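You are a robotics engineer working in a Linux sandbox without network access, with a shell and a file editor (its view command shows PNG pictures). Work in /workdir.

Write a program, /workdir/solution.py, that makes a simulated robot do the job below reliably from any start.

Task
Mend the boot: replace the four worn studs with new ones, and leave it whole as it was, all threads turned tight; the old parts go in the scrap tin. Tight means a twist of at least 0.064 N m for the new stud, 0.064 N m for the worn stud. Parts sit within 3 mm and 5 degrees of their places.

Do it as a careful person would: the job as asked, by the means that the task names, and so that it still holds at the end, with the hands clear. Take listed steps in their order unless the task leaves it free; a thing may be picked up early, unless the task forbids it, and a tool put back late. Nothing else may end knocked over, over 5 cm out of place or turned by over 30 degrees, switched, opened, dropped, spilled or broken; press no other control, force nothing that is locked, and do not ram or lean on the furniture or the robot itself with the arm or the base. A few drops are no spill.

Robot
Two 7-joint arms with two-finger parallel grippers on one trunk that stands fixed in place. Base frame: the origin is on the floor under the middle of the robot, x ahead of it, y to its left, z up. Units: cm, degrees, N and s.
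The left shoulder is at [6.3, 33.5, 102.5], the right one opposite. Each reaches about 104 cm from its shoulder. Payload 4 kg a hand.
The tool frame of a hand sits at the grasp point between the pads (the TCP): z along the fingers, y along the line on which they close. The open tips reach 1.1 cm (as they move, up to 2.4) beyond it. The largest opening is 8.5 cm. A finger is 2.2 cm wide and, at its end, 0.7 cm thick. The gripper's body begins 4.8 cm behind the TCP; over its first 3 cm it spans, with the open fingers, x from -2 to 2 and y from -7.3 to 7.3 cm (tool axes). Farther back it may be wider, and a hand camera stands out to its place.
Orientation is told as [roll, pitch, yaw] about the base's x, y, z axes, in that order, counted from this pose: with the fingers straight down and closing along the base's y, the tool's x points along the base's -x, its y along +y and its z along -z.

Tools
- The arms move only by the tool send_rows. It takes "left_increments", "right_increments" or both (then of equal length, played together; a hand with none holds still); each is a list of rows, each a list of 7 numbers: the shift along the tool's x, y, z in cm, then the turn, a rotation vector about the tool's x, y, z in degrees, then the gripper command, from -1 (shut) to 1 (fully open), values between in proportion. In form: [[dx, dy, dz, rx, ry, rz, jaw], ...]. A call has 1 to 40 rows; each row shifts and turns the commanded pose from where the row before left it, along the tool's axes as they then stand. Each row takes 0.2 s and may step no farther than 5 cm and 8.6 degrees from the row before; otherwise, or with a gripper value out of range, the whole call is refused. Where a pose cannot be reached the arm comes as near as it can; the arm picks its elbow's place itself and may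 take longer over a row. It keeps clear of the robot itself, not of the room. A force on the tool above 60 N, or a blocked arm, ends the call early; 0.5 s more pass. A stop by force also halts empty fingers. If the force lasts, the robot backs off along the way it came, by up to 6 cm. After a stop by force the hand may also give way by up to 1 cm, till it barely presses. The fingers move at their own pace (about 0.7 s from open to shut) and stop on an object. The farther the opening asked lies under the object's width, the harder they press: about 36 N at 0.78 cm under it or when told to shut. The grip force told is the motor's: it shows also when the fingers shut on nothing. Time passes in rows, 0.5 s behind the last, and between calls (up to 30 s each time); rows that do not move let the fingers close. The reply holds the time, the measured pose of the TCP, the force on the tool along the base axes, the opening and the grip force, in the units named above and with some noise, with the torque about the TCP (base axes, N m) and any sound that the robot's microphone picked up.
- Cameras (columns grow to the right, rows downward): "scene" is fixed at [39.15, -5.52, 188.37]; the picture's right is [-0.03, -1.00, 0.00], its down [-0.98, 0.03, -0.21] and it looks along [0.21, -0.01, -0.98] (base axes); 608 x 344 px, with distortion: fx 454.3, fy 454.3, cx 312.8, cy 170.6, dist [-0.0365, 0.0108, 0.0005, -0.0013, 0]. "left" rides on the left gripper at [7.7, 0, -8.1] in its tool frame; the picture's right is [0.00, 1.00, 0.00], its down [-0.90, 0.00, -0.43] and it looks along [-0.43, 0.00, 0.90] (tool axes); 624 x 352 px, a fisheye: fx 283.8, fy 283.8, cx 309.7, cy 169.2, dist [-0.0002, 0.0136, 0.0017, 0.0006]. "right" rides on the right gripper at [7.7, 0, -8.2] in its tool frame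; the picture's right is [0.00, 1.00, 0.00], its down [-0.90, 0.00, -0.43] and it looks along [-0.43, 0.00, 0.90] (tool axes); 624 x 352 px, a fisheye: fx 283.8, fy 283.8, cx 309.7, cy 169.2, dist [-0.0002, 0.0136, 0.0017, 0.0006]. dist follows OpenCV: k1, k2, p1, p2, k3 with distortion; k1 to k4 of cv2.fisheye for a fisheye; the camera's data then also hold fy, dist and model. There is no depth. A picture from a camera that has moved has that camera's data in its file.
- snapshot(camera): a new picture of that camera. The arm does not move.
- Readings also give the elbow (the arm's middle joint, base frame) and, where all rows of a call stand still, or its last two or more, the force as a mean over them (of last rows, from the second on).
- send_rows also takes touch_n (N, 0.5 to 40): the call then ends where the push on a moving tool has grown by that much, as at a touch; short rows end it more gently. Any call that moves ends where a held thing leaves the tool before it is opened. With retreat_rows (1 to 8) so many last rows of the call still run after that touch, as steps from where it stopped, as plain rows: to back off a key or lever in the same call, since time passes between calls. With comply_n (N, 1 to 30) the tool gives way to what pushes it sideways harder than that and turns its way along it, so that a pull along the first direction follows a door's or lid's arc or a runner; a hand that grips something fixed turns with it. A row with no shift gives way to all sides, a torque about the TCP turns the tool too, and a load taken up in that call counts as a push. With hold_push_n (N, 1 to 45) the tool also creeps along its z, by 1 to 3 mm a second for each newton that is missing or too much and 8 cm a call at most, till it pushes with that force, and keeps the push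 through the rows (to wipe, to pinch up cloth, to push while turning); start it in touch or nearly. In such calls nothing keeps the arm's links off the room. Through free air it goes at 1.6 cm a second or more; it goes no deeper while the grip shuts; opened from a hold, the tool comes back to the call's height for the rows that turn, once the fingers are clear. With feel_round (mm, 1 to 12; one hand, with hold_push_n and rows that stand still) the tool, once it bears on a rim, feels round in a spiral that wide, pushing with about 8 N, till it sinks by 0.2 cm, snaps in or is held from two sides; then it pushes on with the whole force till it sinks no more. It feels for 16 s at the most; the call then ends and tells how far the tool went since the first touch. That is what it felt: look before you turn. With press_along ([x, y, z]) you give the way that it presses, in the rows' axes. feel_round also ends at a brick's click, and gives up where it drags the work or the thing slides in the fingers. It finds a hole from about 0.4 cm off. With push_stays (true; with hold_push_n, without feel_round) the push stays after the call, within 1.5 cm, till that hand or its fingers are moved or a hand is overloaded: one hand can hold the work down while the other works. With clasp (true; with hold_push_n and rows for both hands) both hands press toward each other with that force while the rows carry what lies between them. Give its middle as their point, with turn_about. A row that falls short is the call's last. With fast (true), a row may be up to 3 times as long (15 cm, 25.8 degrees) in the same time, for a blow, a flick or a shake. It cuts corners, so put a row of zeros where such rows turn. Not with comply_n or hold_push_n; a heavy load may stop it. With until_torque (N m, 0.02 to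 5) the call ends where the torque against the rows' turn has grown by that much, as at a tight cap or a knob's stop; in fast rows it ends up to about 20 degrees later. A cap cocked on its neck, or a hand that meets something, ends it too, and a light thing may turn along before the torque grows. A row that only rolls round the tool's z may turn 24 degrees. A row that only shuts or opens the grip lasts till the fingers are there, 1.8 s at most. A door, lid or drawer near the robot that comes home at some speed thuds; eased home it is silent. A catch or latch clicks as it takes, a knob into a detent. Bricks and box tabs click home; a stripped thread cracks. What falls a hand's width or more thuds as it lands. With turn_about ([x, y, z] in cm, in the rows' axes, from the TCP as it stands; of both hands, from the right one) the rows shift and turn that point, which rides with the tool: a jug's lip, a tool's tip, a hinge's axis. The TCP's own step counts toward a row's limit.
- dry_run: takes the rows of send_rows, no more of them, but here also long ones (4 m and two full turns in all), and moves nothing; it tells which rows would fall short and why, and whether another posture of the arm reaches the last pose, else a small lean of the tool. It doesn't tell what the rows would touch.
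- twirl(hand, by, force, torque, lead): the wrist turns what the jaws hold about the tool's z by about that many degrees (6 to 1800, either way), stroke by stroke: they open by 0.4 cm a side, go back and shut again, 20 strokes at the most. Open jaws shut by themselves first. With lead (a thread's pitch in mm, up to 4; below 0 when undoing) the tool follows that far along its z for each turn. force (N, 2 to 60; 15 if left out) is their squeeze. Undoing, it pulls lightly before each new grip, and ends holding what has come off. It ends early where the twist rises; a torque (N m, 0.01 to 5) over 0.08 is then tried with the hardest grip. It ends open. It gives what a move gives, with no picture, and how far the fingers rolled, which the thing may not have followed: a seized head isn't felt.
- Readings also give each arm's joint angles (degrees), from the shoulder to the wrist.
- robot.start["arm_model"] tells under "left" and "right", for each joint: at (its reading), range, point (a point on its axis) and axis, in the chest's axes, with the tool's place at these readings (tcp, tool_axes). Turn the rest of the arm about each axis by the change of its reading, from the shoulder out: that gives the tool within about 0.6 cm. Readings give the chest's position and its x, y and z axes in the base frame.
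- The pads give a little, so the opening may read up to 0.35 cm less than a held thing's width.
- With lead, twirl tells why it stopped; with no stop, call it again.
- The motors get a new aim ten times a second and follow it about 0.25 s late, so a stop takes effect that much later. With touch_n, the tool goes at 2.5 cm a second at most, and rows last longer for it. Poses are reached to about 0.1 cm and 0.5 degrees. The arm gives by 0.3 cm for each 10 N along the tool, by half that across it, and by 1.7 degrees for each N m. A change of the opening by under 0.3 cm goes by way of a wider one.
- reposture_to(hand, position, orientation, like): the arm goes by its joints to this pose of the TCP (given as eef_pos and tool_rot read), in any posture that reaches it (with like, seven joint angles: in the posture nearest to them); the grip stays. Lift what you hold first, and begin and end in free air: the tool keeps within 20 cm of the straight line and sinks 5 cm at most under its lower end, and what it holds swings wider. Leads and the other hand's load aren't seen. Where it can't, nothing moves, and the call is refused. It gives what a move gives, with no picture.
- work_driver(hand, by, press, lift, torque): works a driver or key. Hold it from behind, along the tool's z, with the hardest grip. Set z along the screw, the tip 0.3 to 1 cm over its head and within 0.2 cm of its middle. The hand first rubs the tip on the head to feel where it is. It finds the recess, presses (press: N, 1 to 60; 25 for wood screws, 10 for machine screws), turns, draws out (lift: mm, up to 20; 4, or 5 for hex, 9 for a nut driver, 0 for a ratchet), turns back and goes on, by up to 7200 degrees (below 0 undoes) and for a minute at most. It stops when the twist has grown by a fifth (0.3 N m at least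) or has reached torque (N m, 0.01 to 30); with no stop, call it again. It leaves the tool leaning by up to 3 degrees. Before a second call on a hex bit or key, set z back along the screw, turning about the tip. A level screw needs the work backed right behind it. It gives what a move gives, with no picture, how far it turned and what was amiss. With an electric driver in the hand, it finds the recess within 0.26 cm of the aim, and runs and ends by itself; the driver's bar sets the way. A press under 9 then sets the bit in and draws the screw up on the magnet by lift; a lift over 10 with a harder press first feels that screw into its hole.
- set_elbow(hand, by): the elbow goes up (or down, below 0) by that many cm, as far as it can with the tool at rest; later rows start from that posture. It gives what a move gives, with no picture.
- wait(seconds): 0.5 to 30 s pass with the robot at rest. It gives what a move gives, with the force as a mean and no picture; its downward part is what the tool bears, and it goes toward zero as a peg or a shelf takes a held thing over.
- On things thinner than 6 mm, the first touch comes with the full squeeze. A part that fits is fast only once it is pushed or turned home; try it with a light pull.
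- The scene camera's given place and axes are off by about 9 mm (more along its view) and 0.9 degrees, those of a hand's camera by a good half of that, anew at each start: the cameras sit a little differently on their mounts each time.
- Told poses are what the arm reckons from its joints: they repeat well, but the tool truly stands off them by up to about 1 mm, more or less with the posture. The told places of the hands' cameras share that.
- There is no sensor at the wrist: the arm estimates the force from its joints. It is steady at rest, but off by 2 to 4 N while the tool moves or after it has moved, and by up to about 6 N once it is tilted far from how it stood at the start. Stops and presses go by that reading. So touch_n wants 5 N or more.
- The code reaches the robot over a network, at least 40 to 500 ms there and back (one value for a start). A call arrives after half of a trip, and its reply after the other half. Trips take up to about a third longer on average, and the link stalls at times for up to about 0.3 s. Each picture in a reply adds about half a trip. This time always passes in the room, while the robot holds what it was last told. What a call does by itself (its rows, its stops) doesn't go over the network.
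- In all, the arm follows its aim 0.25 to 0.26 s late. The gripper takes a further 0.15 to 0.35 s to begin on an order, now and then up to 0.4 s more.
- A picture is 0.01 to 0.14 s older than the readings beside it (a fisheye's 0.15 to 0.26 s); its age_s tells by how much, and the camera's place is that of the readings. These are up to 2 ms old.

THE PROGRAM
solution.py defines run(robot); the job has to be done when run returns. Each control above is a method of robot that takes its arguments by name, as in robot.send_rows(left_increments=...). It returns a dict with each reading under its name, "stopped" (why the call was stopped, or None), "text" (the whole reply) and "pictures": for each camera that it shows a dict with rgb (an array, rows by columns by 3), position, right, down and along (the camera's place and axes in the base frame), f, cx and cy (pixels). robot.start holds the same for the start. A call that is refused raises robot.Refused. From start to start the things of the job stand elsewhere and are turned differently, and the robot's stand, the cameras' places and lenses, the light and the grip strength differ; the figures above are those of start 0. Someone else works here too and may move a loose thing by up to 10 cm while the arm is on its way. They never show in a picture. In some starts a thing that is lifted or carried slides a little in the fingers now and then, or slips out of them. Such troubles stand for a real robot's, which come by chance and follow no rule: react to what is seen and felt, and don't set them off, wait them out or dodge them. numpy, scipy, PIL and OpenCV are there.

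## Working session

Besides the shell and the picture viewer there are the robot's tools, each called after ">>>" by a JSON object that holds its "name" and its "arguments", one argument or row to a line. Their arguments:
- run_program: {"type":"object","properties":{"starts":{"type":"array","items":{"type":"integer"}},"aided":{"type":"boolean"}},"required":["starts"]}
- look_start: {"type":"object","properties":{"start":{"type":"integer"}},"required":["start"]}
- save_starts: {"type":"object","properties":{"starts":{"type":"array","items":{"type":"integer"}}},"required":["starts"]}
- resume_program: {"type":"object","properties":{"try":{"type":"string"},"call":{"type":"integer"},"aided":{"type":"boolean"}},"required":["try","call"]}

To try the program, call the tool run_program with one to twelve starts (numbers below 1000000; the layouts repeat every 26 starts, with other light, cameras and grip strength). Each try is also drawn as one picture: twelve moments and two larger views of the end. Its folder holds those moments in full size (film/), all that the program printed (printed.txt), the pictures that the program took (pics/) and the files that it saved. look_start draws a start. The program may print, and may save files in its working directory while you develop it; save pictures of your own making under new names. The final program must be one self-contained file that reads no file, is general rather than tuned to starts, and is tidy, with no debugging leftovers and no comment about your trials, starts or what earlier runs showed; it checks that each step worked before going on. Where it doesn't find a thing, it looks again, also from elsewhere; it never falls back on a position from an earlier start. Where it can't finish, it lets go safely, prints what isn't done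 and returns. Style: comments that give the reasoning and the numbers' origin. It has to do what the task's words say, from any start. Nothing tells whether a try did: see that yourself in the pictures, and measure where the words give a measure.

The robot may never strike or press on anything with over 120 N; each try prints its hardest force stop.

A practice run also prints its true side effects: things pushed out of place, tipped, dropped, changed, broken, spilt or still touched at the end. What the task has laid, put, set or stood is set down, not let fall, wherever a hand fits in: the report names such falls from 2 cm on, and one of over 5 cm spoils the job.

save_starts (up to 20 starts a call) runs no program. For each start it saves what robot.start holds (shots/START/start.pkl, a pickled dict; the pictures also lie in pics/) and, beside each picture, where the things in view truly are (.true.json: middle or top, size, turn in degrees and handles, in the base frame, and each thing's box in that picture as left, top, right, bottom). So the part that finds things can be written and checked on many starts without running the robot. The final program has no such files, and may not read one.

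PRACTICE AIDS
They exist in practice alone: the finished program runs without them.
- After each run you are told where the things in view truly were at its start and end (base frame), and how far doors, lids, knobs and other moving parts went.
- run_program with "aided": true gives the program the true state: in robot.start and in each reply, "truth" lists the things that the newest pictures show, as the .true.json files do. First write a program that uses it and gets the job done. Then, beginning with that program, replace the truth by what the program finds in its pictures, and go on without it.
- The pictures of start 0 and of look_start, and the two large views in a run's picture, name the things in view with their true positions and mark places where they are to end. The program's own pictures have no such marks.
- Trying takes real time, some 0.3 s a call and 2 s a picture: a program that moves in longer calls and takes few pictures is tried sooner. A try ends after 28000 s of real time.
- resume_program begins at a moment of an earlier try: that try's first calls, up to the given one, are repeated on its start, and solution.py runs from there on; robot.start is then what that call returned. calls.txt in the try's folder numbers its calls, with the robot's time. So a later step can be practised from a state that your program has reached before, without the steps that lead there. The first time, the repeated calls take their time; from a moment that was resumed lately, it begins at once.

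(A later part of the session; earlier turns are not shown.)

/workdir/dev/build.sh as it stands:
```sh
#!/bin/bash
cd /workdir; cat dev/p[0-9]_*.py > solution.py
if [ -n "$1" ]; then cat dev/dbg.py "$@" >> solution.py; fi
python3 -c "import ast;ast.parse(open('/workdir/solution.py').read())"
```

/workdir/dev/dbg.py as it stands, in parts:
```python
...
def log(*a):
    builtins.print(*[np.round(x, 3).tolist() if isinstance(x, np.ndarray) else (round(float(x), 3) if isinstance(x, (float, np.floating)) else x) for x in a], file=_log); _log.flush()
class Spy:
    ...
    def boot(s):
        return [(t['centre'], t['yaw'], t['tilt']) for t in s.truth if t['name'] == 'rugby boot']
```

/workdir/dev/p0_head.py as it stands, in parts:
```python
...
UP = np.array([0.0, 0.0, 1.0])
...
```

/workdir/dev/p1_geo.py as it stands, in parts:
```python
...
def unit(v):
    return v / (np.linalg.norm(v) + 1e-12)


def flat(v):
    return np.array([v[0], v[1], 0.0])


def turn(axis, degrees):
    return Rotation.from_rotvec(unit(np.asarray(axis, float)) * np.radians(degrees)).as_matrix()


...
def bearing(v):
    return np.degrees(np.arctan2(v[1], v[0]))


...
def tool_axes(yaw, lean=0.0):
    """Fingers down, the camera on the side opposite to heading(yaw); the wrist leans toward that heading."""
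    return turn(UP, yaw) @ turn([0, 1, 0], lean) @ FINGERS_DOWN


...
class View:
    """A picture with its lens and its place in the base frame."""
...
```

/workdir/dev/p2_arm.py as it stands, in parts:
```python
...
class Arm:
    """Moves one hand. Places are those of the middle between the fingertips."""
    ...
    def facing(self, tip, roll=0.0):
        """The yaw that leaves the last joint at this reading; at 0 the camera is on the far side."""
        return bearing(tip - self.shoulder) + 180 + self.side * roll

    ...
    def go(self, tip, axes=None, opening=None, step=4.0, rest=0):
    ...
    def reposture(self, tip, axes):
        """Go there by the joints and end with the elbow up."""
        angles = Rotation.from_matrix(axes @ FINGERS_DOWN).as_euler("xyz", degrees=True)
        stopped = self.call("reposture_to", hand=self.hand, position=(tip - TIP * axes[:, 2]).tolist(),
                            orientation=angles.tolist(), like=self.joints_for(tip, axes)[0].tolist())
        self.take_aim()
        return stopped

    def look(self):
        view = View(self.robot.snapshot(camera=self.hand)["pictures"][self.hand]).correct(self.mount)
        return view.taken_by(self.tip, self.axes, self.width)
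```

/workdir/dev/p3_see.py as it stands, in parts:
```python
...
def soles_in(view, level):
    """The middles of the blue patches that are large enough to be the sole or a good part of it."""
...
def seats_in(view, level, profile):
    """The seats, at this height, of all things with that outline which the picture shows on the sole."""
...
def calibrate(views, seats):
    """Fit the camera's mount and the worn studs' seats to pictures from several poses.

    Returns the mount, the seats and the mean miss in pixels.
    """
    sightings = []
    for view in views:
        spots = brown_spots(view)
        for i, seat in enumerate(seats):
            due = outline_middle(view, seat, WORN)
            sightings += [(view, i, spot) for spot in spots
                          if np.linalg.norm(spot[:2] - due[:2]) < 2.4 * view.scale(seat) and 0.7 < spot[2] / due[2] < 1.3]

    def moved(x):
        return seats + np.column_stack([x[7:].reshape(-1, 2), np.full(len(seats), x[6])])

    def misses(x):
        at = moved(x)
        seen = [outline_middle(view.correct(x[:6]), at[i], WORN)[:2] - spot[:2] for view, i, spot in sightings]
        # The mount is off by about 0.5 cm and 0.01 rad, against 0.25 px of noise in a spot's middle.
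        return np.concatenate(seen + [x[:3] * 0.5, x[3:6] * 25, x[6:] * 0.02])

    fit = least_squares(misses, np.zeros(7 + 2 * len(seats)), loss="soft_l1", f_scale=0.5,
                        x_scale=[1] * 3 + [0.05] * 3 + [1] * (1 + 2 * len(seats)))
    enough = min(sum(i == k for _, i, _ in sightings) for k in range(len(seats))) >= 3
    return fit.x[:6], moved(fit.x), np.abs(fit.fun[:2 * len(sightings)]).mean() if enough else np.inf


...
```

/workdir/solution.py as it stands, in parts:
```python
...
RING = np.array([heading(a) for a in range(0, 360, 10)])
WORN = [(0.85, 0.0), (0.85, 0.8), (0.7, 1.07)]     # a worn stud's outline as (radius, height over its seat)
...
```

```bash
cd /workdir && grep "==" runs/011_start0/log.txt | cut -c1-200; echo; grep -A14 "== undone" runs/012_start12/log.txt | cut -c1-260 | head -60; ls runs/012_start*/ | head -5; grep -l twirl runs/012_*/log.txt
```

```text
  == over [64.893, 1.877, 93.58] [('new ', [65.0, 1.8, 94.1], 150.0, 3)] [([61.9, 4.2, 85.9], -88.0, 0)]
  == (0.3, 0) [64.797, 2.157, 91.41] [('new ', [64.9, 2.0, 91.9], 150.0, 0)] [([62.1, 4.0, 85.9], -90.0, 0)]
  == up [64.755, 2.212, 93.57] [('new ', [64.8, 2.1, 94.1], 150.0, 1)] [([62.1, 4.0, 85.9], -90.0, 0)]
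  == (0, 0.3) [65.361, 1.924, 91.42] [('new ', [65.5, 1.8, 91.9], 150.0, 0)] [([62.1, 4.0, 85.9], -90.0, 0)]
  == up [65.374, 1.954, 93.52] [('new ', [65.5, 1.8, 94.0], 150.0, 1)] [([62.1, 4.0, 85.9], -90.0, 0)]
  == (0.2, 0) [64.939, 1.872, 91.38] [('new ', [65.0, 1.7, 91.9], 151.0, 0)] [([62.2, 4.0, 85.9], -90.0, 0)]
  == up [64.922, 1.769, 93.51] [('new ', [65.0, 1.7, 94.0], 151.0, 5)] [([62.1, 3.9, 85.9], -90.0, 0)]
  == (0, 0.2) [65.246, 1.81, 91.42] [('new ', [65.3, 1.7, 91.9], 151.0, 5)] [([62.1, 3.9, 85.9], -90.0, 0)]
  == up [65.242, 1.827, 93.5] [('new ', [65.3, 1.7, 94.0], 151.0, 5)] [([62.1, 3.9, 85.9], -90.0, 0)]
  == (-0.1, 0) [65.093, 1.563, 91.46] [('new ', [65.2, 1.5, 91.9], 152.0, 5)] [([62.1, 3.9, 85.9], -90.0, 0)]
  == up [65.095, 1.562, 93.48] [('new ', [65.2, 1.4, 94.0], 151.0, 5)] [([62.1, 3.9, 85.9], -90.0, 0)]
  == (0, 0) [65.185, 1.704, 91.42] [('new ', [65.3, 1.6, 91.9], 151.0, 4)] [([62.1, 3.9, 85.9], -90.0, 0)]
  == (0, None) [65.133, 1.686, 91.38] [('new ', [65.0, 1.9, 91.9], -48.0, 0)] [([62.1, 4.1, 85.9], -89.0, 0)]
  == (1, 'stopped in row 5 (right hand): the torque grew by the amount asked; the commanded pose is now the measured one') [65.067, 1.703, 91.24] [('new ', [65.1, 1.9, 91.9], -108.0, 1)] [([62.2, 4.2,
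  == (2, None) [65.119, 1.651, 91.09] [('new ', [65.1, 1.5, 91.8], 51.0, 0)] [([62.2, 3.8, 85.9], -88.0, 0)]
  == (3, 'stopped in row 3 (right hand): the torque grew by the amount asked; the commanded pose is now the measured one') [65.063, 1.671, 91.1] [('new ', [65.1, 1.6, 91.8], 27.0, 0)] [([62.1, 3.8, 85
  == (4, None) [65.124, 1.762, 90.96] [('new ', [65.1, 1.9, 91.8], -173.0, 0)] [([62.2, 4.2, 85.9], -89.0, 0)]
  == (5, None) [65.131, 1.696, 90.97] [('new ', [65.1, 1.6, 91.7], -13.0, 0)] [([62.2, 3.8, 85.9], -88.0, 0)]
  == (6, 'stopped in row 3 (right hand): the torque grew by the amount asked; the commanded pose is now the measured one') [65.111, 1.663, 90.96] [('new ', [65.1, 1.5, 91.7], -41.0, 0)] [([62.2, 3.8, 
  == (7, None) [65.084, 1.681, 90.85] [('new ', [65.0, 1.9, 91.7], 120.0, 0)] [([62.1, 4.1, 85.9], -89.0, 0)]
  == (8, None) [65.098, 1.665, 90.91] [('new ', [65.1, 1.5, 91.7], -80.0, 1)] [([62.2, 3.7, 86.0], -88.0, 1)]
  == (9, None) [65.23, 1.658, 90.81] [('new ', [65.1, 1.8, 91.6], 81.0, 0)] [([62.2, 4.1, 85.9], -88.0, 0)]
  == (10, 'stopped in row 3 (right hand): the torque grew by the amount asked; the commanded pose is now the measured one') [65.122, 1.609, 90.8] [('new ', [65.1, 1.8, 91.6], 44.0, 0)] [([62.2, 4.1, 8

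  == undone [('worn', [59.1, -13.1, 91.0], 57.0, 0)] [([61.9, -10.8, 85.9], -90.0, 0)]
#20 34.2 send_ r 1  [59.14, -13.15, 93.27] [-0.1, -0.1, -109.5] F [0.9, -0.8, -0.4] Tz -0.02 w 2.64 0.1 [-8, 61, -78, 67, 59, 91, 14] 
#21 35.9 send_ r 4  [59.16, -13.19, 93.23] [0.2, 0.1, -59.4] F [-1.7, -0.9, 0.3] Tz -0.09 w 2.64 0.1 [-9, 65, -86, 68, 66, 95, 61] 
#22 52.2 twirl r  {'by': 400, 'force': 15, 'torque': 0.08, 'lead': 0.8} [59.12, -13.24, 93.21] [0.1, 0.3, -141.5] F [0.4, 0.1, -0.7] Tz -0.02 w 2.59 0.0 [-6, 54, -63, 68, 47, 82, -12] ['fingers rolled: 121.0', 'strokes: 3', 'stopped: the twist at the wrist ros
.06, -0.64]
right_ft_torque: [-0.07, -0.06, -0.02]
right_gripper_width: 2.59
right_gripper_force: 0.0
right_joint angles: [-6.6, 54.3, -63.7, 68.5, 47.3, 82.8, -12.2]
right_elbow: [39.49, -37.71, 127.51]
chest position: [-0.01, -0.01, 102.47]
chest axes: [[1.0, 0.0, 0.0], [0.0, 1.0, 0.0], [0.0, 0.0, 1.0]]
fingers rolled: 121.0
strokes: 3
stopped: the twist at the wrist rose to the torque asked for
--
  == undone [('worn', [64.7, -13.1, 91.0], 57.0, 0)] [([61.9, -10.8, 85.9], -90.0, 0)]
#30 65.1 send_ r 1  [64.76, -13.15, 93.34] [0.1, -0.1, -111.0] F [0.8, -1.6, -0.5] Tz -0.04 w 2.64 0.1 [-2, 61, -66, 52, 53, 91, 24] 
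#31 66.8 send_ r 4  [64.73, -13.18, 93.3] [0.1, -0.4, -61.0] F [0.3, -0.1, -0.9] Tz -0.03 w 2.64 0.1 [-3, 64, -74, 52, 60, 94, 72] 
#32 68.2 send_ r 1  [64.74, -13.18, 93.31] [0.1, -0.4, -61.0] F [0.1, -0.1, -0.6] Tz -0.04 w 1.75 10.5 [-3, 64, -74, 52, 60, 94, 72] 
#33 69.8 wait r  {'seconds': 1} [64.74, -13.18, 93.31] [0.1, -0.4, -61.0] F [0.0, -0.1, -0.5] Tz -0.05 w 1.75 10.7 [-3, 64, -74, 52, 60, 94, 72] 
#34 73.9 send_ r 12  [64.76, -13.05, 93.31] [-0.3, 0.1, 98.7] F [2.0, 0.6, 0.7] Tz 0.11 w 1.73 14.2 [42, 58, 66, 55, -51, 90, -74] 
#35 75.5 wait r  {'seconds': 1} [64.76, -13.06, 93.31] [-0.3, 0.1, 98.7] F [2.0, 0.6, 0.7] Tz 0.09 w 1.73 14.8 [42, 58, 66, 55, -51, 90, -74] 
  == (1.45, 0) [('worn', [64.8, -13.2, 91.0], -92.0, 0)] [([62.0, -10.8, 85.9], -92.0, 0)]
#37 76.8 send_ r 1  [64.71, -13.16, 93.36] [-0.3, 0.1, 98.7] F [0.8, -1.1, 0.4] Tz 0.03 w 2.64 0.0 [42, 57, 66, 56, -50, 90, -74] 
#38 78.5 wait r  {'seconds': 1} [64.71, -13.15, 93.34] [-0.3, 0.1, 98.7] F [0.7, -1.1, 0.4] Tz 0.01 w 2.64 0.1 [42, 57, 66, 56, -50, 90, -74] 
  == open [('worn', [64.8, -13.2, 91.0], -92.0, 0)] [([62.0, -10.8, 85.9], -92.0, 0)]
#40 82.1 send_ r 10  [64.73, -13.17, 93.35] [0.2, 0.0, -61.0] F [0.8, 0.4, -0.7] Tz -0.09 w 2.64 0.0 [-1, 58, -59, 52, 47, 87, 76] 
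#41 83.3 send_ r 1  [64.74, -13.14, 93.34] [0.0, -0.3, -61.0] F [0.5, 0.7, -0.3] Tz -0.14 w 1.73 14.1 [0, 58, -59, 52, 47, 88, 76] 
#42 84.9 wait r  {'seconds': 1} [64.74, -13.14, 93.34] [0.0, -0.3, -60.9] F [0.5, 0.4, -0.4] Tz -0.11 w 1.73 14.6 [0, 58, -59, 52, 47, 88, 77] 
#43 88.9 send_ r 12  [64.78, -13.14, 93.35] [-0.1, 0.2, 98.9] F [1.3, -0.8, -0.5] Tz -0.16 w 1.73 14.2 [40, 55, 58, 55, -44, 88, -76] 
--
  == undone [('worn', [59.2, -18.8, 91.0], 55.0, 0)] [([61.9, -11.0, 85.9], -91.0, 0)]
#55 103.8 send_ r 1  [59.22, -18.74, 93.36] [-0.3, -0.2, -115.1] F [0.0, -3.3, 0.6] Tz -0.12 w 2.64 0.0 [-11, 50, -57, 71, 41, 79, 21] 
#56 105.5 send_ r 4  [59.18, -18.72, 93.32] [0.0, 0.2, -64.9] F [0.3, -0.8, -0.3] Tz -0.1 w 2.64 0.0 [-15, 57, -73, 72, 53, 86, 64] 
#57 107.4 send_ r 1  [59.18, -18.72, 93.32] [0.0, 0.1, -64.9] F [0.1, -0.6, -0.1] Tz -0.05 w 1.73 22.9 [-15, 57, -73, 72, 53, 86, 64] 
#58 109.0 wait r  {'seconds': 1} [59.18, -18.72, 93.32] [0.0, 0.1, -64.9] F [0.1, -0.7, -0.1] Tz -0.06 w 1.73 23.3 [-15, 57, -73, 72, 53, 86, 64] 
#59 112.7 send_ r 12  [59.17, -18.63, 93.35] [-0.1, 0.2, 95.2] F [-1.1, 2.5, 2.2] Tz 0.13 w 1.75 23.2 [49, 56, 78, 75, -54, 88, -62] 
#60 114.3 wait r  {'seconds': 1} [59.2, -18.69, 93.34] [-0.1, 0.2, 95.1] F [0.3, 2.5, 2.6] Tz 0.12 w 1.75 23.0 [49, 56, 78, 75, -54, 88, -62] 
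  == (1.2, 0) [('worn', [59.2, -18.6, 91.0], -92.0, 0)] [([62.0, -10.8, 85.9], -92.0, 0)]
#62 116.0 send_ r 1  [59.21, -18.74, 93.28] [0.3, 0.0, 95.1] F [1.0, 0.2, 0.3] Tz -0.06 w 2.64 0.0 [48, 56, 78, 74, -54, 89, -62] 
#63 117.7 wait r  {'seconds': 1} [59.21, -18.72, 93.29] [0.3, 0.0, 95.1] F [0.9, -0.1, 0.4] Tz -0.07 w 2.64 0.1 [48, 56, 78, 74, -54, 89, -62] 
  == open [('worn', [59.2, -18.6, 91.0], -92.0, 0)] [([62.0, -10.8, 85.9], -92.0, 0)]
#65 121.1 send_ r 10  [59.17, -18.75, 93.28] [0.0, 0.2, -65.2] F [0.8, -0.1, -0.7] Tz -0.1 w 2.64 0.0 [-15, 57, -73, 72, 53, 86, 64] 
#66 123.0 send_ r 1  [59.17, -18.72, 93.28] [0.0, 0.3, -65.3] F [0.7, -0.3, -0.8] Tz -0.07 w 1.75 23.5 [-15, 57, -73, 72, 53, 86, 64] 
#67 124.6 wait r  {'seconds': 1} [59.17, -18.72, 93.28] [0.0, 0.3, -65.3] F [0.6, -0.3, -0.8] Tz -0.07 w 1.75 22.8 [-15, 57, -73, 72, 53, 86, 64] 
#68 128.3 send_ r 12  [59.24, -18.64, 93.37] [-0.3, 0.0, 95.2] F [-0.2, 0.8, 1.2] Tz 0.04 w 1.75 24.3 [49, 56, 78, 75, -54, 88, -62] 
--
  == undone [('worn', [64.3, -18.7, 91.0], 55.0, 0)] [([61.9, -10.8, 85.9], -90.0, 0)]
#80 142.4 send_ r 1  [64.27, -18.77, 93.37] [-0.2, -0.2, -116.1] F [0.4, -0.9, -0.4] Tz -0.09 w 2.64 0.1 [-3, 50, -40, 58, 30, 80, 32] 
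#81 143.9 send_ r 4  [64.26, -18.75, 93.33] [0.2, -0.1, -66.2] F [0.5, 0.0, -0.5] Tz -0.11 w 2.64 0.2 [-10, 60, -70, 59, 55, 90, 70] 
#82 145.3 send_ r 1  [64.26, -18.73, 93.31] [0.2, -0.1, -66.2] F [0.7, -0.1, -0.1] Tz -0.15 w 1.73 38.8 [-10, 60, -70, 59, 55, 90, 70] 
#83 146.9 wait r  {'seconds': 1} [64.26, -18.73, 93.31] [0.2, -0.1, -66.2] F [0.7, -0.1, -0.2] Tz -0.12 w 1.73 39.0 [-10, 60, -70, 59, 55, 90, 70] 
#84 150.7 send_ r 12  [64.2, -18.71, 93.32] [-0.1, 0.0, 93.9] F [-2.4, -1.3, -0.9] Tz 0.2 w 1.75 38.4 [40, 58, 72, 62, -54, 91, -69] 
#85 152.3 wait r  {'seconds': 1} [64.2, -18.71, 93.32] [-0.1, -0.1, 94.0] F [-2.2, 0.5, -0.9] Tz 0.11 w 1.75 38.8 [40, 58, 72, 62, -54, 91, -69] 
  == (0, 0) [('worn', [64.2, -18.5, 91.0], -92.0, 0)] [([62.1, -10.5, 85.9], -92.0, 0)]
#87 153.7 send_ r 1  [64.26, -18.79, 93.36] [-0.1, -0.1, 93.5] F [-0.1, -0.3, -1.2] Tz -0.1 w 2.59 0.1 [40, 58, 72, 62, -54, 91, -69] 
#88 155.3 wait r  {'seconds': 1} [64.25, -18.77, 93.35] [-0.1, -0.1, 93.5] F [-0.4, -0.1, -1.0] Tz -0.11 w 2.59 0.1 [40, 58, 72, 62, -54, 91, -69] 
  == open [('worn', [64.2, -18.5, 91.0], -92.0, 0)] [([62.1, -10.5, 85.9], -92.0, 0)]
#90 158.8 send_ r 10  [64.2, -18.79, 93.27] [0.2, 0.1, -66.2] F [0.5, 1.0, 0.6] Tz -0.14 w 2.59 0.1 [-10, 60, -71, 59, 55, 90, 70] 
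runs/012_start12/:
calls.txt
film
film.png
log.txt
runs/012_start12/log.txt
runs/012_start22/log.txt
```

```bash
cd /workdir && for f in $(grep -l twirl runs/012_*/log.txt); do echo $f; grep -A45 "== undone" $f | cut -c1-330 | grep -v "^left\|^right\|^chest" | head -48; done | head -110
```

```text
runs/012_start12/log.txt
  == undone [('worn', [59.1, -13.1, 91.0], 57.0, 0)] [([61.9, -10.8, 85.9], -90.0, 0)]
#20 34.2 send_ r 1  [59.14, -13.15, 93.27] [-0.1, -0.1, -109.5] F [0.9, -0.8, -0.4] Tz -0.02 w 2.64 0.1 [-8, 61, -78, 67, 59, 91, 14] 
#21 35.9 send_ r 4  [59.16, -13.19, 93.23] [0.2, 0.1, -59.4] F [-1.7, -0.9, 0.3] Tz -0.09 w 2.64 0.1 [-9, 65, -86, 68, 66, 95, 61] 
#22 52.2 twirl r  {'by': 400, 'force': 15, 'torque': 0.08, 'lead': 0.8} [59.12, -13.24, 93.21] [0.1, 0.3, -141.5] F [0.4, 0.1, -0.7] Tz -0.02 w 2.59 0.0 [-6, 54, -63, 68, 47, 82, -12] ['fingers rolled: 121.0', 'strokes: 3', 'stopped: the twist at the wrist rose to the torque asked for']
.06, -0.64]
fingers rolled: 121.0
strokes: 3
stopped: the twist at the wrist rose to the torque asked for
  == twirled [('worn', [59.1, -13.2, 91.0], -82.0, 0)] [([61.9, -10.9, 85.9], -90.0, 0)]
#24 53.3 send_ r 2  [59.01, -13.08, 97.35] [0.1, 0.3, -141.5] F [1.4, -0.1, -1.4] Tz -0.08 w 2.59 0.1 [-5, 51, -64, 64, 45, 87, -10] 
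#25 57.1 send_ r 16  [64.72, -13.08, 97.35] [0.1, -0.1, 98.6] F [-1.2, 0.3, -0.1] Tz -0.05 w 2.83 0.0 [5, 51, -39, 47, 29, 88, -114] 
#26 58.5 send_ r 4  [64.69, -13.17, 93.37] [0.1, -0.1, 98.7] F [0.4, -0.5, 0.6] Tz 0.08 w 2.83 0.1 [4, 52, -38, 52, 29, 82, -115] 
#27 60.4 send_ r 1  [64.7, -13.17, 93.4] [0.1, -0.1, 98.6] F [0.5, -0.7, 2.7] Tz 0.02 w 1.73 22.7 [4, 52, -38, 52, 29, 82, -115] 
#28 63.8 send_ r 8  [64.74, -13.21, 93.44] [0.2, -0.1, -111.0] F [1.3, -1.4, 1.9] Tz -0.1 w 1.73 23.7 [-2, 61, -66, 52, 53, 91, 24] 
  == undone [('worn', [64.7, -13.1, 91.0], 57.0, 0)] [([61.9, -10.8, 85.9], -90.0, 0)]
#30 65.1 send_ r 1  [64.76, -13.15, 93.34] [0.1, -0.1, -111.0] F [0.8, -1.6, -0.5] Tz -0.04 w 2.64 0.1 [-2, 61, -66, 52, 53, 91, 24] 
#31 66.8 send_ r 4  [64.73, -13.18, 93.3] [0.1, -0.4, -61.0] F [0.3, -0.1, -0.9] Tz -0.03 w 2.64 0.1 [-3, 64, -74, 52, 60, 94, 72] 
#32 68.2 send_ r 1  [64.74, -13.18, 93.31] [0.1, -0.4, -61.0] F [0.1, -0.1, -0.6] Tz -0.04 w 1.75 10.5 [-3, 64, -74, 52, 60, 94, 72] 
#33 69.8 wait r  {'seconds': 1} [64.74, -13.18, 93.31] [0.1, -0.4, -61.0] F [0.0, -0.1, -0.5] Tz -0.05 w 1.75 10.7 [-3, 64, -74, 52, 60, 94, 72] 
#34 73.9 send_ r 12  [64.76, -13.05, 93.31] [-0.3, 0.1, 98.7] F [2.0, 0.6, 0.7] Tz 0.11 w 1.73 14.2 [42, 58, 66, 55, -51, 90, -74] 
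#35 75.5 wait r  {'seconds': 1} [64.76, -13.06, 93.31] [-0.3, 0.1, 98.7] F [2.0, 0.6, 0.7] Tz 0.09 w 1.73 14.8 [42, 58, 66, 55, -51, 90, -74] 
  == (1.45, 0) [('worn', [64.8, -13.2, 91.0], -92.0, 0)] [([62.0, -10.8, 85.9], -92.0, 0)]
#37 76.8 send_ r 1  [64.71, -13.16, 93.36] [-0.3, 0.1, 98.7] F [0.8, -1.1, 0.4] Tz 0.03 w 2.64 0.0 [42, 57, 66, 56, -50, 90, -74] 
#38 78.5 wait r  {'seconds': 1} [64.71, -13.15, 93.34] [-0.3, 0.1, 98.7] F [0.7, -1.1, 0.4] Tz 0.01 w 2.64 0.1 [42, 57, 66, 56, -50, 90, -74] 
  == open [('worn', [64.8, -13.2, 91.0], -92.0, 0)] [([62.0, -10.8, 85.9], -92.0, 0)]
#40 82.1 send_ r 10  [64.73, -13.17, 93.35] [0.2, 0.0, -61.0] F [0.8, 0.4, -0.7] Tz -0.09 w 2.64 0.0 [-1, 58, -59, 52, 47, 87, 76] 
#41 83.3 send_ r 1  [64.74, -13.14, 93.34] [0.0, -0.3, -61.0] F [0.5, 0.7, -0.3] Tz -0.14 w 1.73 14.1 [0, 58, -59, 52, 47, 88, 76] 
#42 84.9 wait r  {'seconds': 1} [64.74, -13.14, 93.34] [0.0, -0.3, -60.9] F [0.5, 0.4, -0.4] Tz -0.11 w 1.73 14.6 [0, 58, -59, 52, 47, 88, 77] 
#43 88.9 send_ r 12  [64.78, -13.14, 93.35] [-0.1, 0.2, 98.9] F [1.3, -0.8, -0.5] Tz -0.16 w 1.73 14.2 [40, 55, 58, 55, -44, 88, -76] 
#44 90.5 wait r  {'seconds': 1} [64.78, -13.14, 93.35] [-0.1, 0.2, 98.9] F [1.2, -0.9, -0.5] Tz -0.16 w 1.73 13.9 [40, 55, 58, 55, -44, 88, -76] 
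  == (1.45, 1) [('worn', [64.8, -13.2, 91.0], -92.0, 0)] [([62.0, -10.8, 85.9], -92.0, 0)]
#46 91.9 send_ r 1  [64.78, -13.14, 93.35] [-0.1, 0.2, 98.9] F [0.5, -1.5, -0.6] Tz -0.2 w 2.64 0.1 [40, 55, 58, 55, -44, 88, -76] 
#47 93.5 wait r  {'seconds': 1} [64.78, -13.14, 93.35] [-0.1, 0.2, 98.9] F [0.4, -1.6, -0.6] Tz -0.21 w 2.64 0.2 [40, 55, 58, 55, -44, 88, -76] 
  == open [('worn', [64.8, -13.2, 91.0], -92.0, 0)] [([62.0, -10.8, 85.9], -92.0, 0)]
#49 94.4 send_ r 1  [64.73, -13.18, 97.28] [-0.1, 0.2, 98.9] F [-0.8, -1.8, -0.7] Tz -0.04 w 2.64 0.0 [38, 53, 58, 50, -43, 93, -78] 
#50 96.4 send_ r 3  [59.23, -18.77, 97.33] [-0.1, 0.2, 95.2] F [-0.1, -0.8, -0.5] Tz -0.11 w 2.81 0.1 [44, 46, 62, 70, -39, 85, -71] 
#51 97.6 send_ r 3  [59.16, -18.75, 93.32] [0.0, 0.2, 95.2] F [0.0, -0.4, -0.7] Tz -0.14 w 2.81 0.0 [44, 48, 61, 75, -41, 79, -70] 
#52 99.6 send_ r 1  [59.16, -18.75, 93.35] [-0.1, 0.2, 94.9] F [-0.2, -0.2, -0.4] Tz -0.14 w 1.75 23.7 [44, 48, 61, 75, -41, 79, -70] 
#53 102.5 send_ r 8  [59.24, -18.78, 93.36] [0.2, -0.3, -115.0] F [1.0, -4.3, 0.9] Tz -0.04 w 1.73 23.8 [-11, 50, -57, 72, 41, 79, 21] 
  == undone [('worn', [59.2, -18.8, 91.0], 55.0, 0)] [([61.9, -11.0, 85.9], -91.0, 0)]
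#55 103.8 send_ r 1  [59.22, -18.74, 93.36] [-0.3, -0.2, -115.1] F [0.0, -3.3, 0.6] Tz -0.12 w 2.64 0.0 [-11, 50, -57, 71, 41, 79, 21] 
#56 105.5 send_ r 4  [59.18, -18.72, 93.32] [0.0, 0.2, -64.9] F [0.3, -0.8, -0.3] Tz -0.1 w 2.64 0.0 [-15, 57, -73, 72, 53, 86, 64] 
#57 107.4 send_ r 1  [59.18, -18.72, 93.32] [0.0, 0.1, -64.9] F [0.1, -0.6, -0.1] Tz -0.05 w 1.73 22.9 [-15, 57, -73, 72, 53, 86, 64] 
#58 109.0 wait r  {'seconds': 1} [59.18, -18.72, 93.32] [0.0, 0.1, -64.9] F [0.1, -0.7, -0.1] Tz -0.06 w 1.73 23.3 [-15, 57, -73, 72, 53, 86, 64] 
#59 112.7 send_ r 12  [59.17, -18.63, 93.35] [-0.1, 0.2, 95.2] F [-1.1, 2.5, 2.2] Tz 0.13 w 1.75 23.2 [49, 56, 78, 75, -54, 88, -62] 
#60 114.3 wait r  {'seconds': 1} [59.2, -18.69, 93.34] [-0.1, 0.2, 95.1] F [0.3, 2.5, 2.6] Tz 0.12 w 1.75 23.0 [49, 56, 78, 75, -54, 88, -62] 
  == (1.2, 0) [('worn', [59.2, -18.6, 91.0], -92.0, 0)] [([62.0, -10.8, 85.9], -92.0, 0)]
#62 116.0 send_ r 1  [59.21, -18.74, 93.28] [0.3, 0.0, 95.1] F [1.0, 0.2, 0.3] Tz -0.06 w 2.64 0.0 [48, 56, 78, 74, -54, 89, -62] 
runs/012_start22/log.txt
  == undone [('worn', [59.2, -13.0, 91.0], 58.0, 0)] [([61.9, -10.6, 85.9], -89.0, 0)]
#23 37.7 send_ r 1  [59.09, -13.02, 93.43] [0.4, -0.1, -109.5] F [-0.2, 0.0, 0.1] Tz 0.16 w 2.63 0.2 [-8, 61, -78, 67, 59, 91, 13] 
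#24 39.4 send_ r 4  [59.06, -12.99, 93.34] [0.0, -0.1, -59.3] F [-1.1, 1.1, -0.2] Tz -0.02 w 2.63 0.1 [-8, 66, -87, 67, 66, 96, 61] 
#25 40.6 send_ r 1  [59.07, -12.98, 93.34] [0.0, -0.1, -59.3] F [-0.6, 1.2, -0.2] Tz 0.02 w 1.76 30.4 [-8, 66, -87, 67, 66, 96, 61] 
#26 42.2 wait r  {'seconds': 1} [59.07, -12.99, 93.34] [0.0, -0.1, -59.3] F [-0.7, 1.4, -0.1] Tz 0.0 w 1.76 29.7 [-8, 66, -87, 67, 66, 96, 61] 
#27 46.0 send_ r 12  [59.11, -12.95, 93.35] [-0.2, 0.1, 101.0] F [-0.1, 2.1, 0.9] Tz 0.03 w 1.73 30.3 [49, 50, 63, 71, -44, 82, -70] 
#28 47.7 wait r  {'seconds': 1} [59.1, -12.97, 93.35] [-0.2, 0.1, 101.0] F [-0.7, 2.4, 0.5] Tz 0.0 w 1.73 29.7 [49, 50, 63, 71, -44, 82, -70] 
  == (0, 0) [('worn', [59.2, -13.2, 91.0], -92.0, 0)] [([62.0, -11.0, 85.9], -92.0, 0)]
#30 49.1 send_ r 1  [59.11, -12.98, 93.36] [-0.2, 0.1, 101.0] F [-0.7, 1.8, 0.4] Tz -0.07 w 2.63 0.1 [49, 50, 62, 71, -44, 82, -70] 
#31 50.7 wait r  {'seconds': 1} [59.11, -12.97, 93.35] [-0.2, 0.1, 101.0] F [-1.1, 1.5, 0.7] Tz -0.08 w 2.63 0.0 [49, 50, 62, 71, -44, 82, -70] 
  == open [('worn', [59.2, -13.2, 91.0], -92.0, 0)] [([62.0, -11.0, 85.9], -92.0, 0)]
#33 54.6 send_ r 10  [59.1, -13.02, 93.38] [0.1, -0.3, -59.3] F [-0.3, 2.3, 0.9] Tz -0.03 w 2.63 0.0 [-4, 51, -55, 68, 41, 80, 73] 
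#34 55.8 send_ r 1  [59.08, -13.02, 93.38] [0.1, -0.3, -59.4] F [-0.2, 2.0, 1.4] Tz 0.03 w 1.73 29.8 [-3, 51, -55, 68, 41, 80, 73] 
#35 57.5 wait r  {'seconds': 1} [59.08, -13.02, 93.38] [0.1, -0.3, -59.4] F [-0.2, 2.0, 1.2] Tz 0.04 w 1.73 29.6 [-3, 51, -55, 68, 41, 80, 73] 
#36 61.5 send_ r 12  [59.15, -12.93, 93.47] [-0.1, 0.1, 100.8] F [-0.1, 3.1, 0.8] Tz 0.16 w 1.73 29.2 [49, 50, 62, 70, -43, 82, -70] 
#37 63.1 wait r  {'seconds': 1} [59.15, -12.95, 93.47] [0.0, 0.1, 100.8] F [0.7, 3.7, 0.9] Tz 0.16 w 1.73 29.7 [49, 50, 62, 70, -43, 82, -70] 
  == (0, 1) [('worn', [59.2, -13.1, 91.0], -92.0, 0)] [([62.0, -10.8, 85.9], -92.0, 0)]
#39 64.9 send_ r 1  [59.12, -12.94, 93.34] [0.0, 0.0, 100.9] F [-0.1, 2.0, -0.6] Tz -0.13 w 2.63 0.1 [48, 50, 62, 70, -43, 82, -70] 
#40 66.5 wait r  {'seconds': 1} [59.12, -12.94, 93.34] [0.0, 0.0, 100.9] F [-0.3, 2.3, -0.4] Tz -0.12 w 2.63 0.0 [48, 50, 62, 70, -43, 82, -70] 
  == open [('worn', [59.2, -13.1, 91.0], -92.0, 0)] [([62.0, -10.9, 85.9], -92.0, 0)]
#42 67.5 send_ r 1  [59.09, -12.98, 97.45] [0.0, 0.0, 100.9] F [-1.0, 1.3, -0.5] Tz -0.03 w 2.63 0.0 [48, 48, 63, 66, -41, 87, -72] 
#43 69.3 send_ r 3  [64.65, -13.02, 97.35] [0.1, 0.2, 98.9] F [-0.6, 0.9, -0.3] Tz 0.18 w 2.84 0.1 [39, 54, 60, 50, -44, 93, -78] 
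#44 70.5 send_ r 3  [64.73, -12.92, 93.36] [0.1, 0.2, 98.9] F [-0.8, 2.6, 1.6] Tz -0.02 w 2.84 0.0 [40, 56, 60, 54, -46, 89, -76] 
#45 71.8 send_ r 1  [64.73, -12.93, 93.36] [0.1, 0.2, 98.9] F [-0.8, 2.7, 1.6] Tz 0.0 w 1.73 17.5 [40, 56, 60, 54, -46, 89, -76] 
#46 74.5 send_ r 8  [64.76, -12.99, 93.44] [-0.1, 0.1, -111.3] F [1.6, 1.4, 0.0] Tz 0.01 w 1.73 17.3 [0, 57, -55, 52, 43, 87, 28] 
  == undone [('worn', [64.9, -12.6, 91.0], 56.0, 0)] [([62.0, -10.4, 85.9], -88.0, 0)]
#48 76.0 send_ r 1  [64.74, -12.98, 93.44] [-0.1, 0.1, -111.4] F [0.4, 1.4, -0.4] Tz 0.04 w 2.63 0.1 [0, 57, -55, 52, 43, 87, 28] 
#49 77.7 send_ r 4  [64.78, -12.99, 93.41] [0.2, 0.1, -61.3] F [-0.5, 1.6, -0.2] Tz 0.17 w 2.63 0.0 [-1, 60, -63, 52, 51, 89, 75] 
#50 79.1 send_ r 1  [64.75, -12.97, 93.42] [0.3, 0.1, -61.4] F [1.0, 1.6, 0.1] Tz 0.06 w 1.76 10.7 [-1, 60, -63, 52, 51, 89, 75] 
#51 80.8 wait r  {'seconds': 1} [64.74, -12.97, 93.42] [0.3, 0.1, -61.4] F [1.2, 0.3, 0.4] Tz 0.02 w 1.76 11.8 [-1, 60, -63, 52, 51, 89, 75] 
#52 84.7 send_ r 12  [64.78, -12.84, 93.43] [0.0, -0.4, 98.8] F [1.2, 2.1, 1.0] Tz 0.03 w 1.73 11.3 [40, 56, 60, 55, -46, 89, -76] 
#53 86.4 wait r  {'seconds': 1} [64.78, -12.85, 93.43] [0.0, -0.4, 98.7] F [0.9, 2.4, 0.8] Tz 0.04 w 1.73 11.8 [40, 56, 60, 55, -46, 89, -76] 
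  == (1.3, 0) [('worn', [64.8, -13.1, 91.0], -92.0, 0)] [([62.0, -10.6, 85.9], -92.0, 0)]
#55 87.8 send_ r 1  [64.74, -12.94, 93.42] [0.2, 0.0, 98.7] F [-0.4, 2.1, 0.3] Tz 0.06 w 2.56 0.0 [40, 56, 60, 54, -46, 89, -76] 
#56 89.5 wait r  {'seconds': 1} [64.74, -12.94, 93.42] [0.2, 0.0, 98.7] F [-0.1, 2.3, 0.3] Tz 0.1 w 2.56 0.1 [40, 56, 60, 54, -46, 89, -76] 
  == open [('worn', [64.8, -13.1, 91.0], -92.0, 0)] [([62.0, -10.7, 85.9], -92.0, 0)]
#58 93.3 send_ r 10  [64.71, -12.91, 93.31] [0.3, 0.2, -61.0] F [-0.1, 1.1, 0.8] Tz 0.01 w 2.56 0.1 [0, 57, -56, 52, 44, 86, 78] 
#59 94.7 send_ r 1  [64.71, -12.95, 93.41] [0.3, 0.2, -61.0] F [-0.7, 1.1, 0.6] Tz 0.01 w 1.73 11.8 [0, 57, -56, 52, 44, 86, 78] 
#60 96.3 wait r  {'seconds': 1} [64.71, -12.95, 93.41] [0.3, 0.2, -61.0] F [-0.3, 1.4, 0.9] Tz 0.01 w 1.73 11.6 [0, 57, -56, 52, 44, 86, 78] 
#61 100.5 send_ r 12  [64.78, -12.95, 93.48] [0.0, 0.0, 98.7] F [1.0, 1.1, 3.2] Tz 0.09 w 1.73 11.8 [39, 55, 56, 54, -42, 87, -77] 
#62 102.1 wait r  {'seconds': 1} [64.78, -12.95, 93.48] [0.0, 0.0, 98.7] F [1.1, 0.8, 3.3] Tz 0.05 w 1.73 11.8 [39, 55, 56, 54, -42, 87, -77] 
  == (1.3, 1) [('worn', [64.8, -13.1, 91.0], -92.0, 0)] [([62.0, -10.7, 85.9], -92.0, 0)]
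#64 103.5 send_ r 1  [64.74, -12.96, 93.36] [0.1, 0.0, 98.7] F [0.3, 1.2, 1.6] Tz 0.11 w 2.56 0.2 [39, 55, 56, 54, -42, 87, -77] 
#65 105.2 wait r  {'seconds': 1} [64.75, -12.96, 93.39] [0.0, 0.0, 98.7] F [-0.5, 0.9, 0.7] Tz 0.13 w 2.56 0.1 [39, 55, 56, 54, -42, 87, -77] 
  == open [('worn', [64.8, -13.1, 91.0], -92.0, 0)] [([62.0, -10.7, 85.9], -92.0, 0)]
#67 106.2 send_ r 1  [64.69, -12.91, 97.41] [0.0, 0.0, 98.8] F [-0.2, 1.6, 0.7] Tz 0.1 w 2.56 0.0 [38, 53, 56, 49, -41, 92, -80] 
#68 108.1 send_ r 3  [59.27, -18.55, 97.42] [0.0, 0.1, 95.2] F [-0.8, 0.6, -0.8] Tz 0.11 w 2.77 0.1 [43, 45, 60, 70, -38, 84, -73] 
#69 109.5 send_ r 4  [59.2, -18.6, 93.41] [0.0, 0.1, 95.2] F [0.7, 0.9, 1.1] Tz 0.07 w 2.77 0.0 [43, 47, 58, 74, -39, 79, -71] 
```

```bash
cd /workdir
cat > dev/p5_bench.py <<'EOF'


# ---------------------------------------------------------------- the bench and what the hand must keep clear of

# Measured on the kit (cm). The boot's own axes start between the four seats, at their height:
# u points to the toe, v to the side where the leaflet stands.
SEAT_LEVEL = 90.7                   # a first guess only; the pictures correct it
JACK = 15.7                         # the seats' height over the bench
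SEATS = np.array([[-2.8, -2.8, 0], [-2.8, 2.8, 0], [2.8, -2.5, 0], [2.8, 2.5, 0]])      # middle pair, toe pair
# The boot as a row of posts: u, radius, and how far it hangs down under the seats.
BOOT = [(6.3, 4.2, 4.6), (3, 4.9, 5.5), (0, 5.1, 6.5), (-3, 5.1, 8), (-5.5, 4.9, 10), (-8, 4.6, 15.7),
        (-10, 4.4, 15.7), (-12, 4.2, 15.7), (-14.3, 4.2, 15.7), (-16.6, 4.1, 15.7)]
TIN, TIN_RIM, TIN_FLOOR = 12.0, 2.8, 0.4
BLOCK, BLOCK_TOP = 10.4, 1.8
TRAVEL = 5.0                        # fingertips this far over the seats carry a stud clear of those on the heel


class Solid:
    """An upright box with rounded corners; without length and width it is a round post."""

    def __init__(self, middle, low, high, radius=0.0, half=(0.0, 0.0), yaw=0.0):
        self.middle, self.low, self.high = np.array(middle, float), low, high
        self.radius, self.half, self.axes = radius, np.array(half), turn(UP, yaw)

    def beside(self, points):
        q = np.abs((points - self.middle) @ self.axes[:, :2]) - self.half
        return np.linalg.norm(np.maximum(q, 0), axis=-1) + np.minimum(q.max(-1), 0) - self.radius

    def gap(self, points):
        beside, over = self.beside(points), np.maximum(self.low - points[..., 2], points[..., 2] - self.high)
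        return np.hypot(np.maximum(beside, 0), np.maximum(over, 0)) + np.minimum(np.maximum(beside, over), 0)

    def hide_in(self, view):
        rim = flat(self.middle) + (np.sign(RING) * [*self.half, 0] + RING * self.radius) @ self.axes.T
        pixels = view.pixels(np.vstack([rim + self.low * UP, rim + self.high * UP]))
        cv2.fillConvexPoly(view.hidden, cv2.convexHull(np.round(pixels).astype(np.int32)), 1)


def boot_axes(seats):
    """Put four seats in the order of SEATS. Returns them, the boot's axes and the worst miss (cm)."""
    fits = []
    for order in itertools.permutations(seats):
        seen = np.array(order) - np.mean(seats, axis=0)
        axes = turn(UP, np.degrees(np.arctan2(np.cross(SEATS, seen)[:, 2].sum(), (SEATS * seen).sum())))
        fits.append((np.array(order), axes, np.linalg.norm(SEATS @ axes.T - seen, axis=1).max()))
    return min(fits, key=lambda fit: fit[2])
EOF
cat > dev/e10.py <<'EOF'
import traceback
def run(robot):
    robot=Spy(robot)
    try:
        arms=[Arm(robot,h) for h in ('left','right')]
        for a in arms:
            p=a.shoulder+[26,-a.side*8,8]; log(a.reposture(p,tool_axes(a.facing(p,110))))
        sc=View(robot.snapshot(camera='scene')['pictures']['scene'])
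        G=[p for _,p in sorted(soles_in(sc,SEAT_LEVEL),key=lambda t:t[0])]; log('soles',*G,robot.boot())
        g=G[0]; a=min(arms,key=lambda a:np.linalg.norm(a.shoulder-g-[0,-10,0]))
        for roll in (60,-30):
            p=g+14*UP; a.go(p,tool_axes(a.facing(p,roll)),rest=2); S=seats_in(a.look(),SEAT_LEVEL,WORN); log('seats',len(S))
            if len(S)==4: break
        S,B,miss=boot_axes(S); log('pattern',miss,bearing(B[:,0])); c=S.mean(0)
        a=min(arms,key=lambda b:np.linalg.norm(b.shoulder-c)) if 0 else a
        out=unit(flat(c-a.shoulder)); acr=np.cross(UP,out); V=[]
        for roll,lean,d,z in [(110,0,(-4,3),7),(60,20,(-3,0),5),(0,0,(-4,-3),4),(0,25,(-3,0),4),(-60,0,(-5,0),8),(-110,-20,(-4,0),5)]:
            p=c+d[0]*out+d[1]*acr+z*UP
            a.go(p,tool_axes(a.facing(p,roll),lean),rest=2); V.append(a.look())
        a.mount,S,miss=calibrate(V,S); log('cal',a.mount,miss); S,B,miss=boot_axes(S); c=S.mean(0); log('frame',c,bearing(B[:,0]),miss,(S-c)@B)
        for u,v in [(-22,-17),(-14,6),(8,6),(27,5),(27,-15),(6,-19)]:
            p=c+B@[u,v,6]; a.go(p,tool_axes(bearing(-B[:,1])),opening=0,rest=2); a.look()
        log('done')
    except Exception: log(traceback.format_exc())
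EOF
dev/build.sh dev/e10.py
```

```text
(no output)
```

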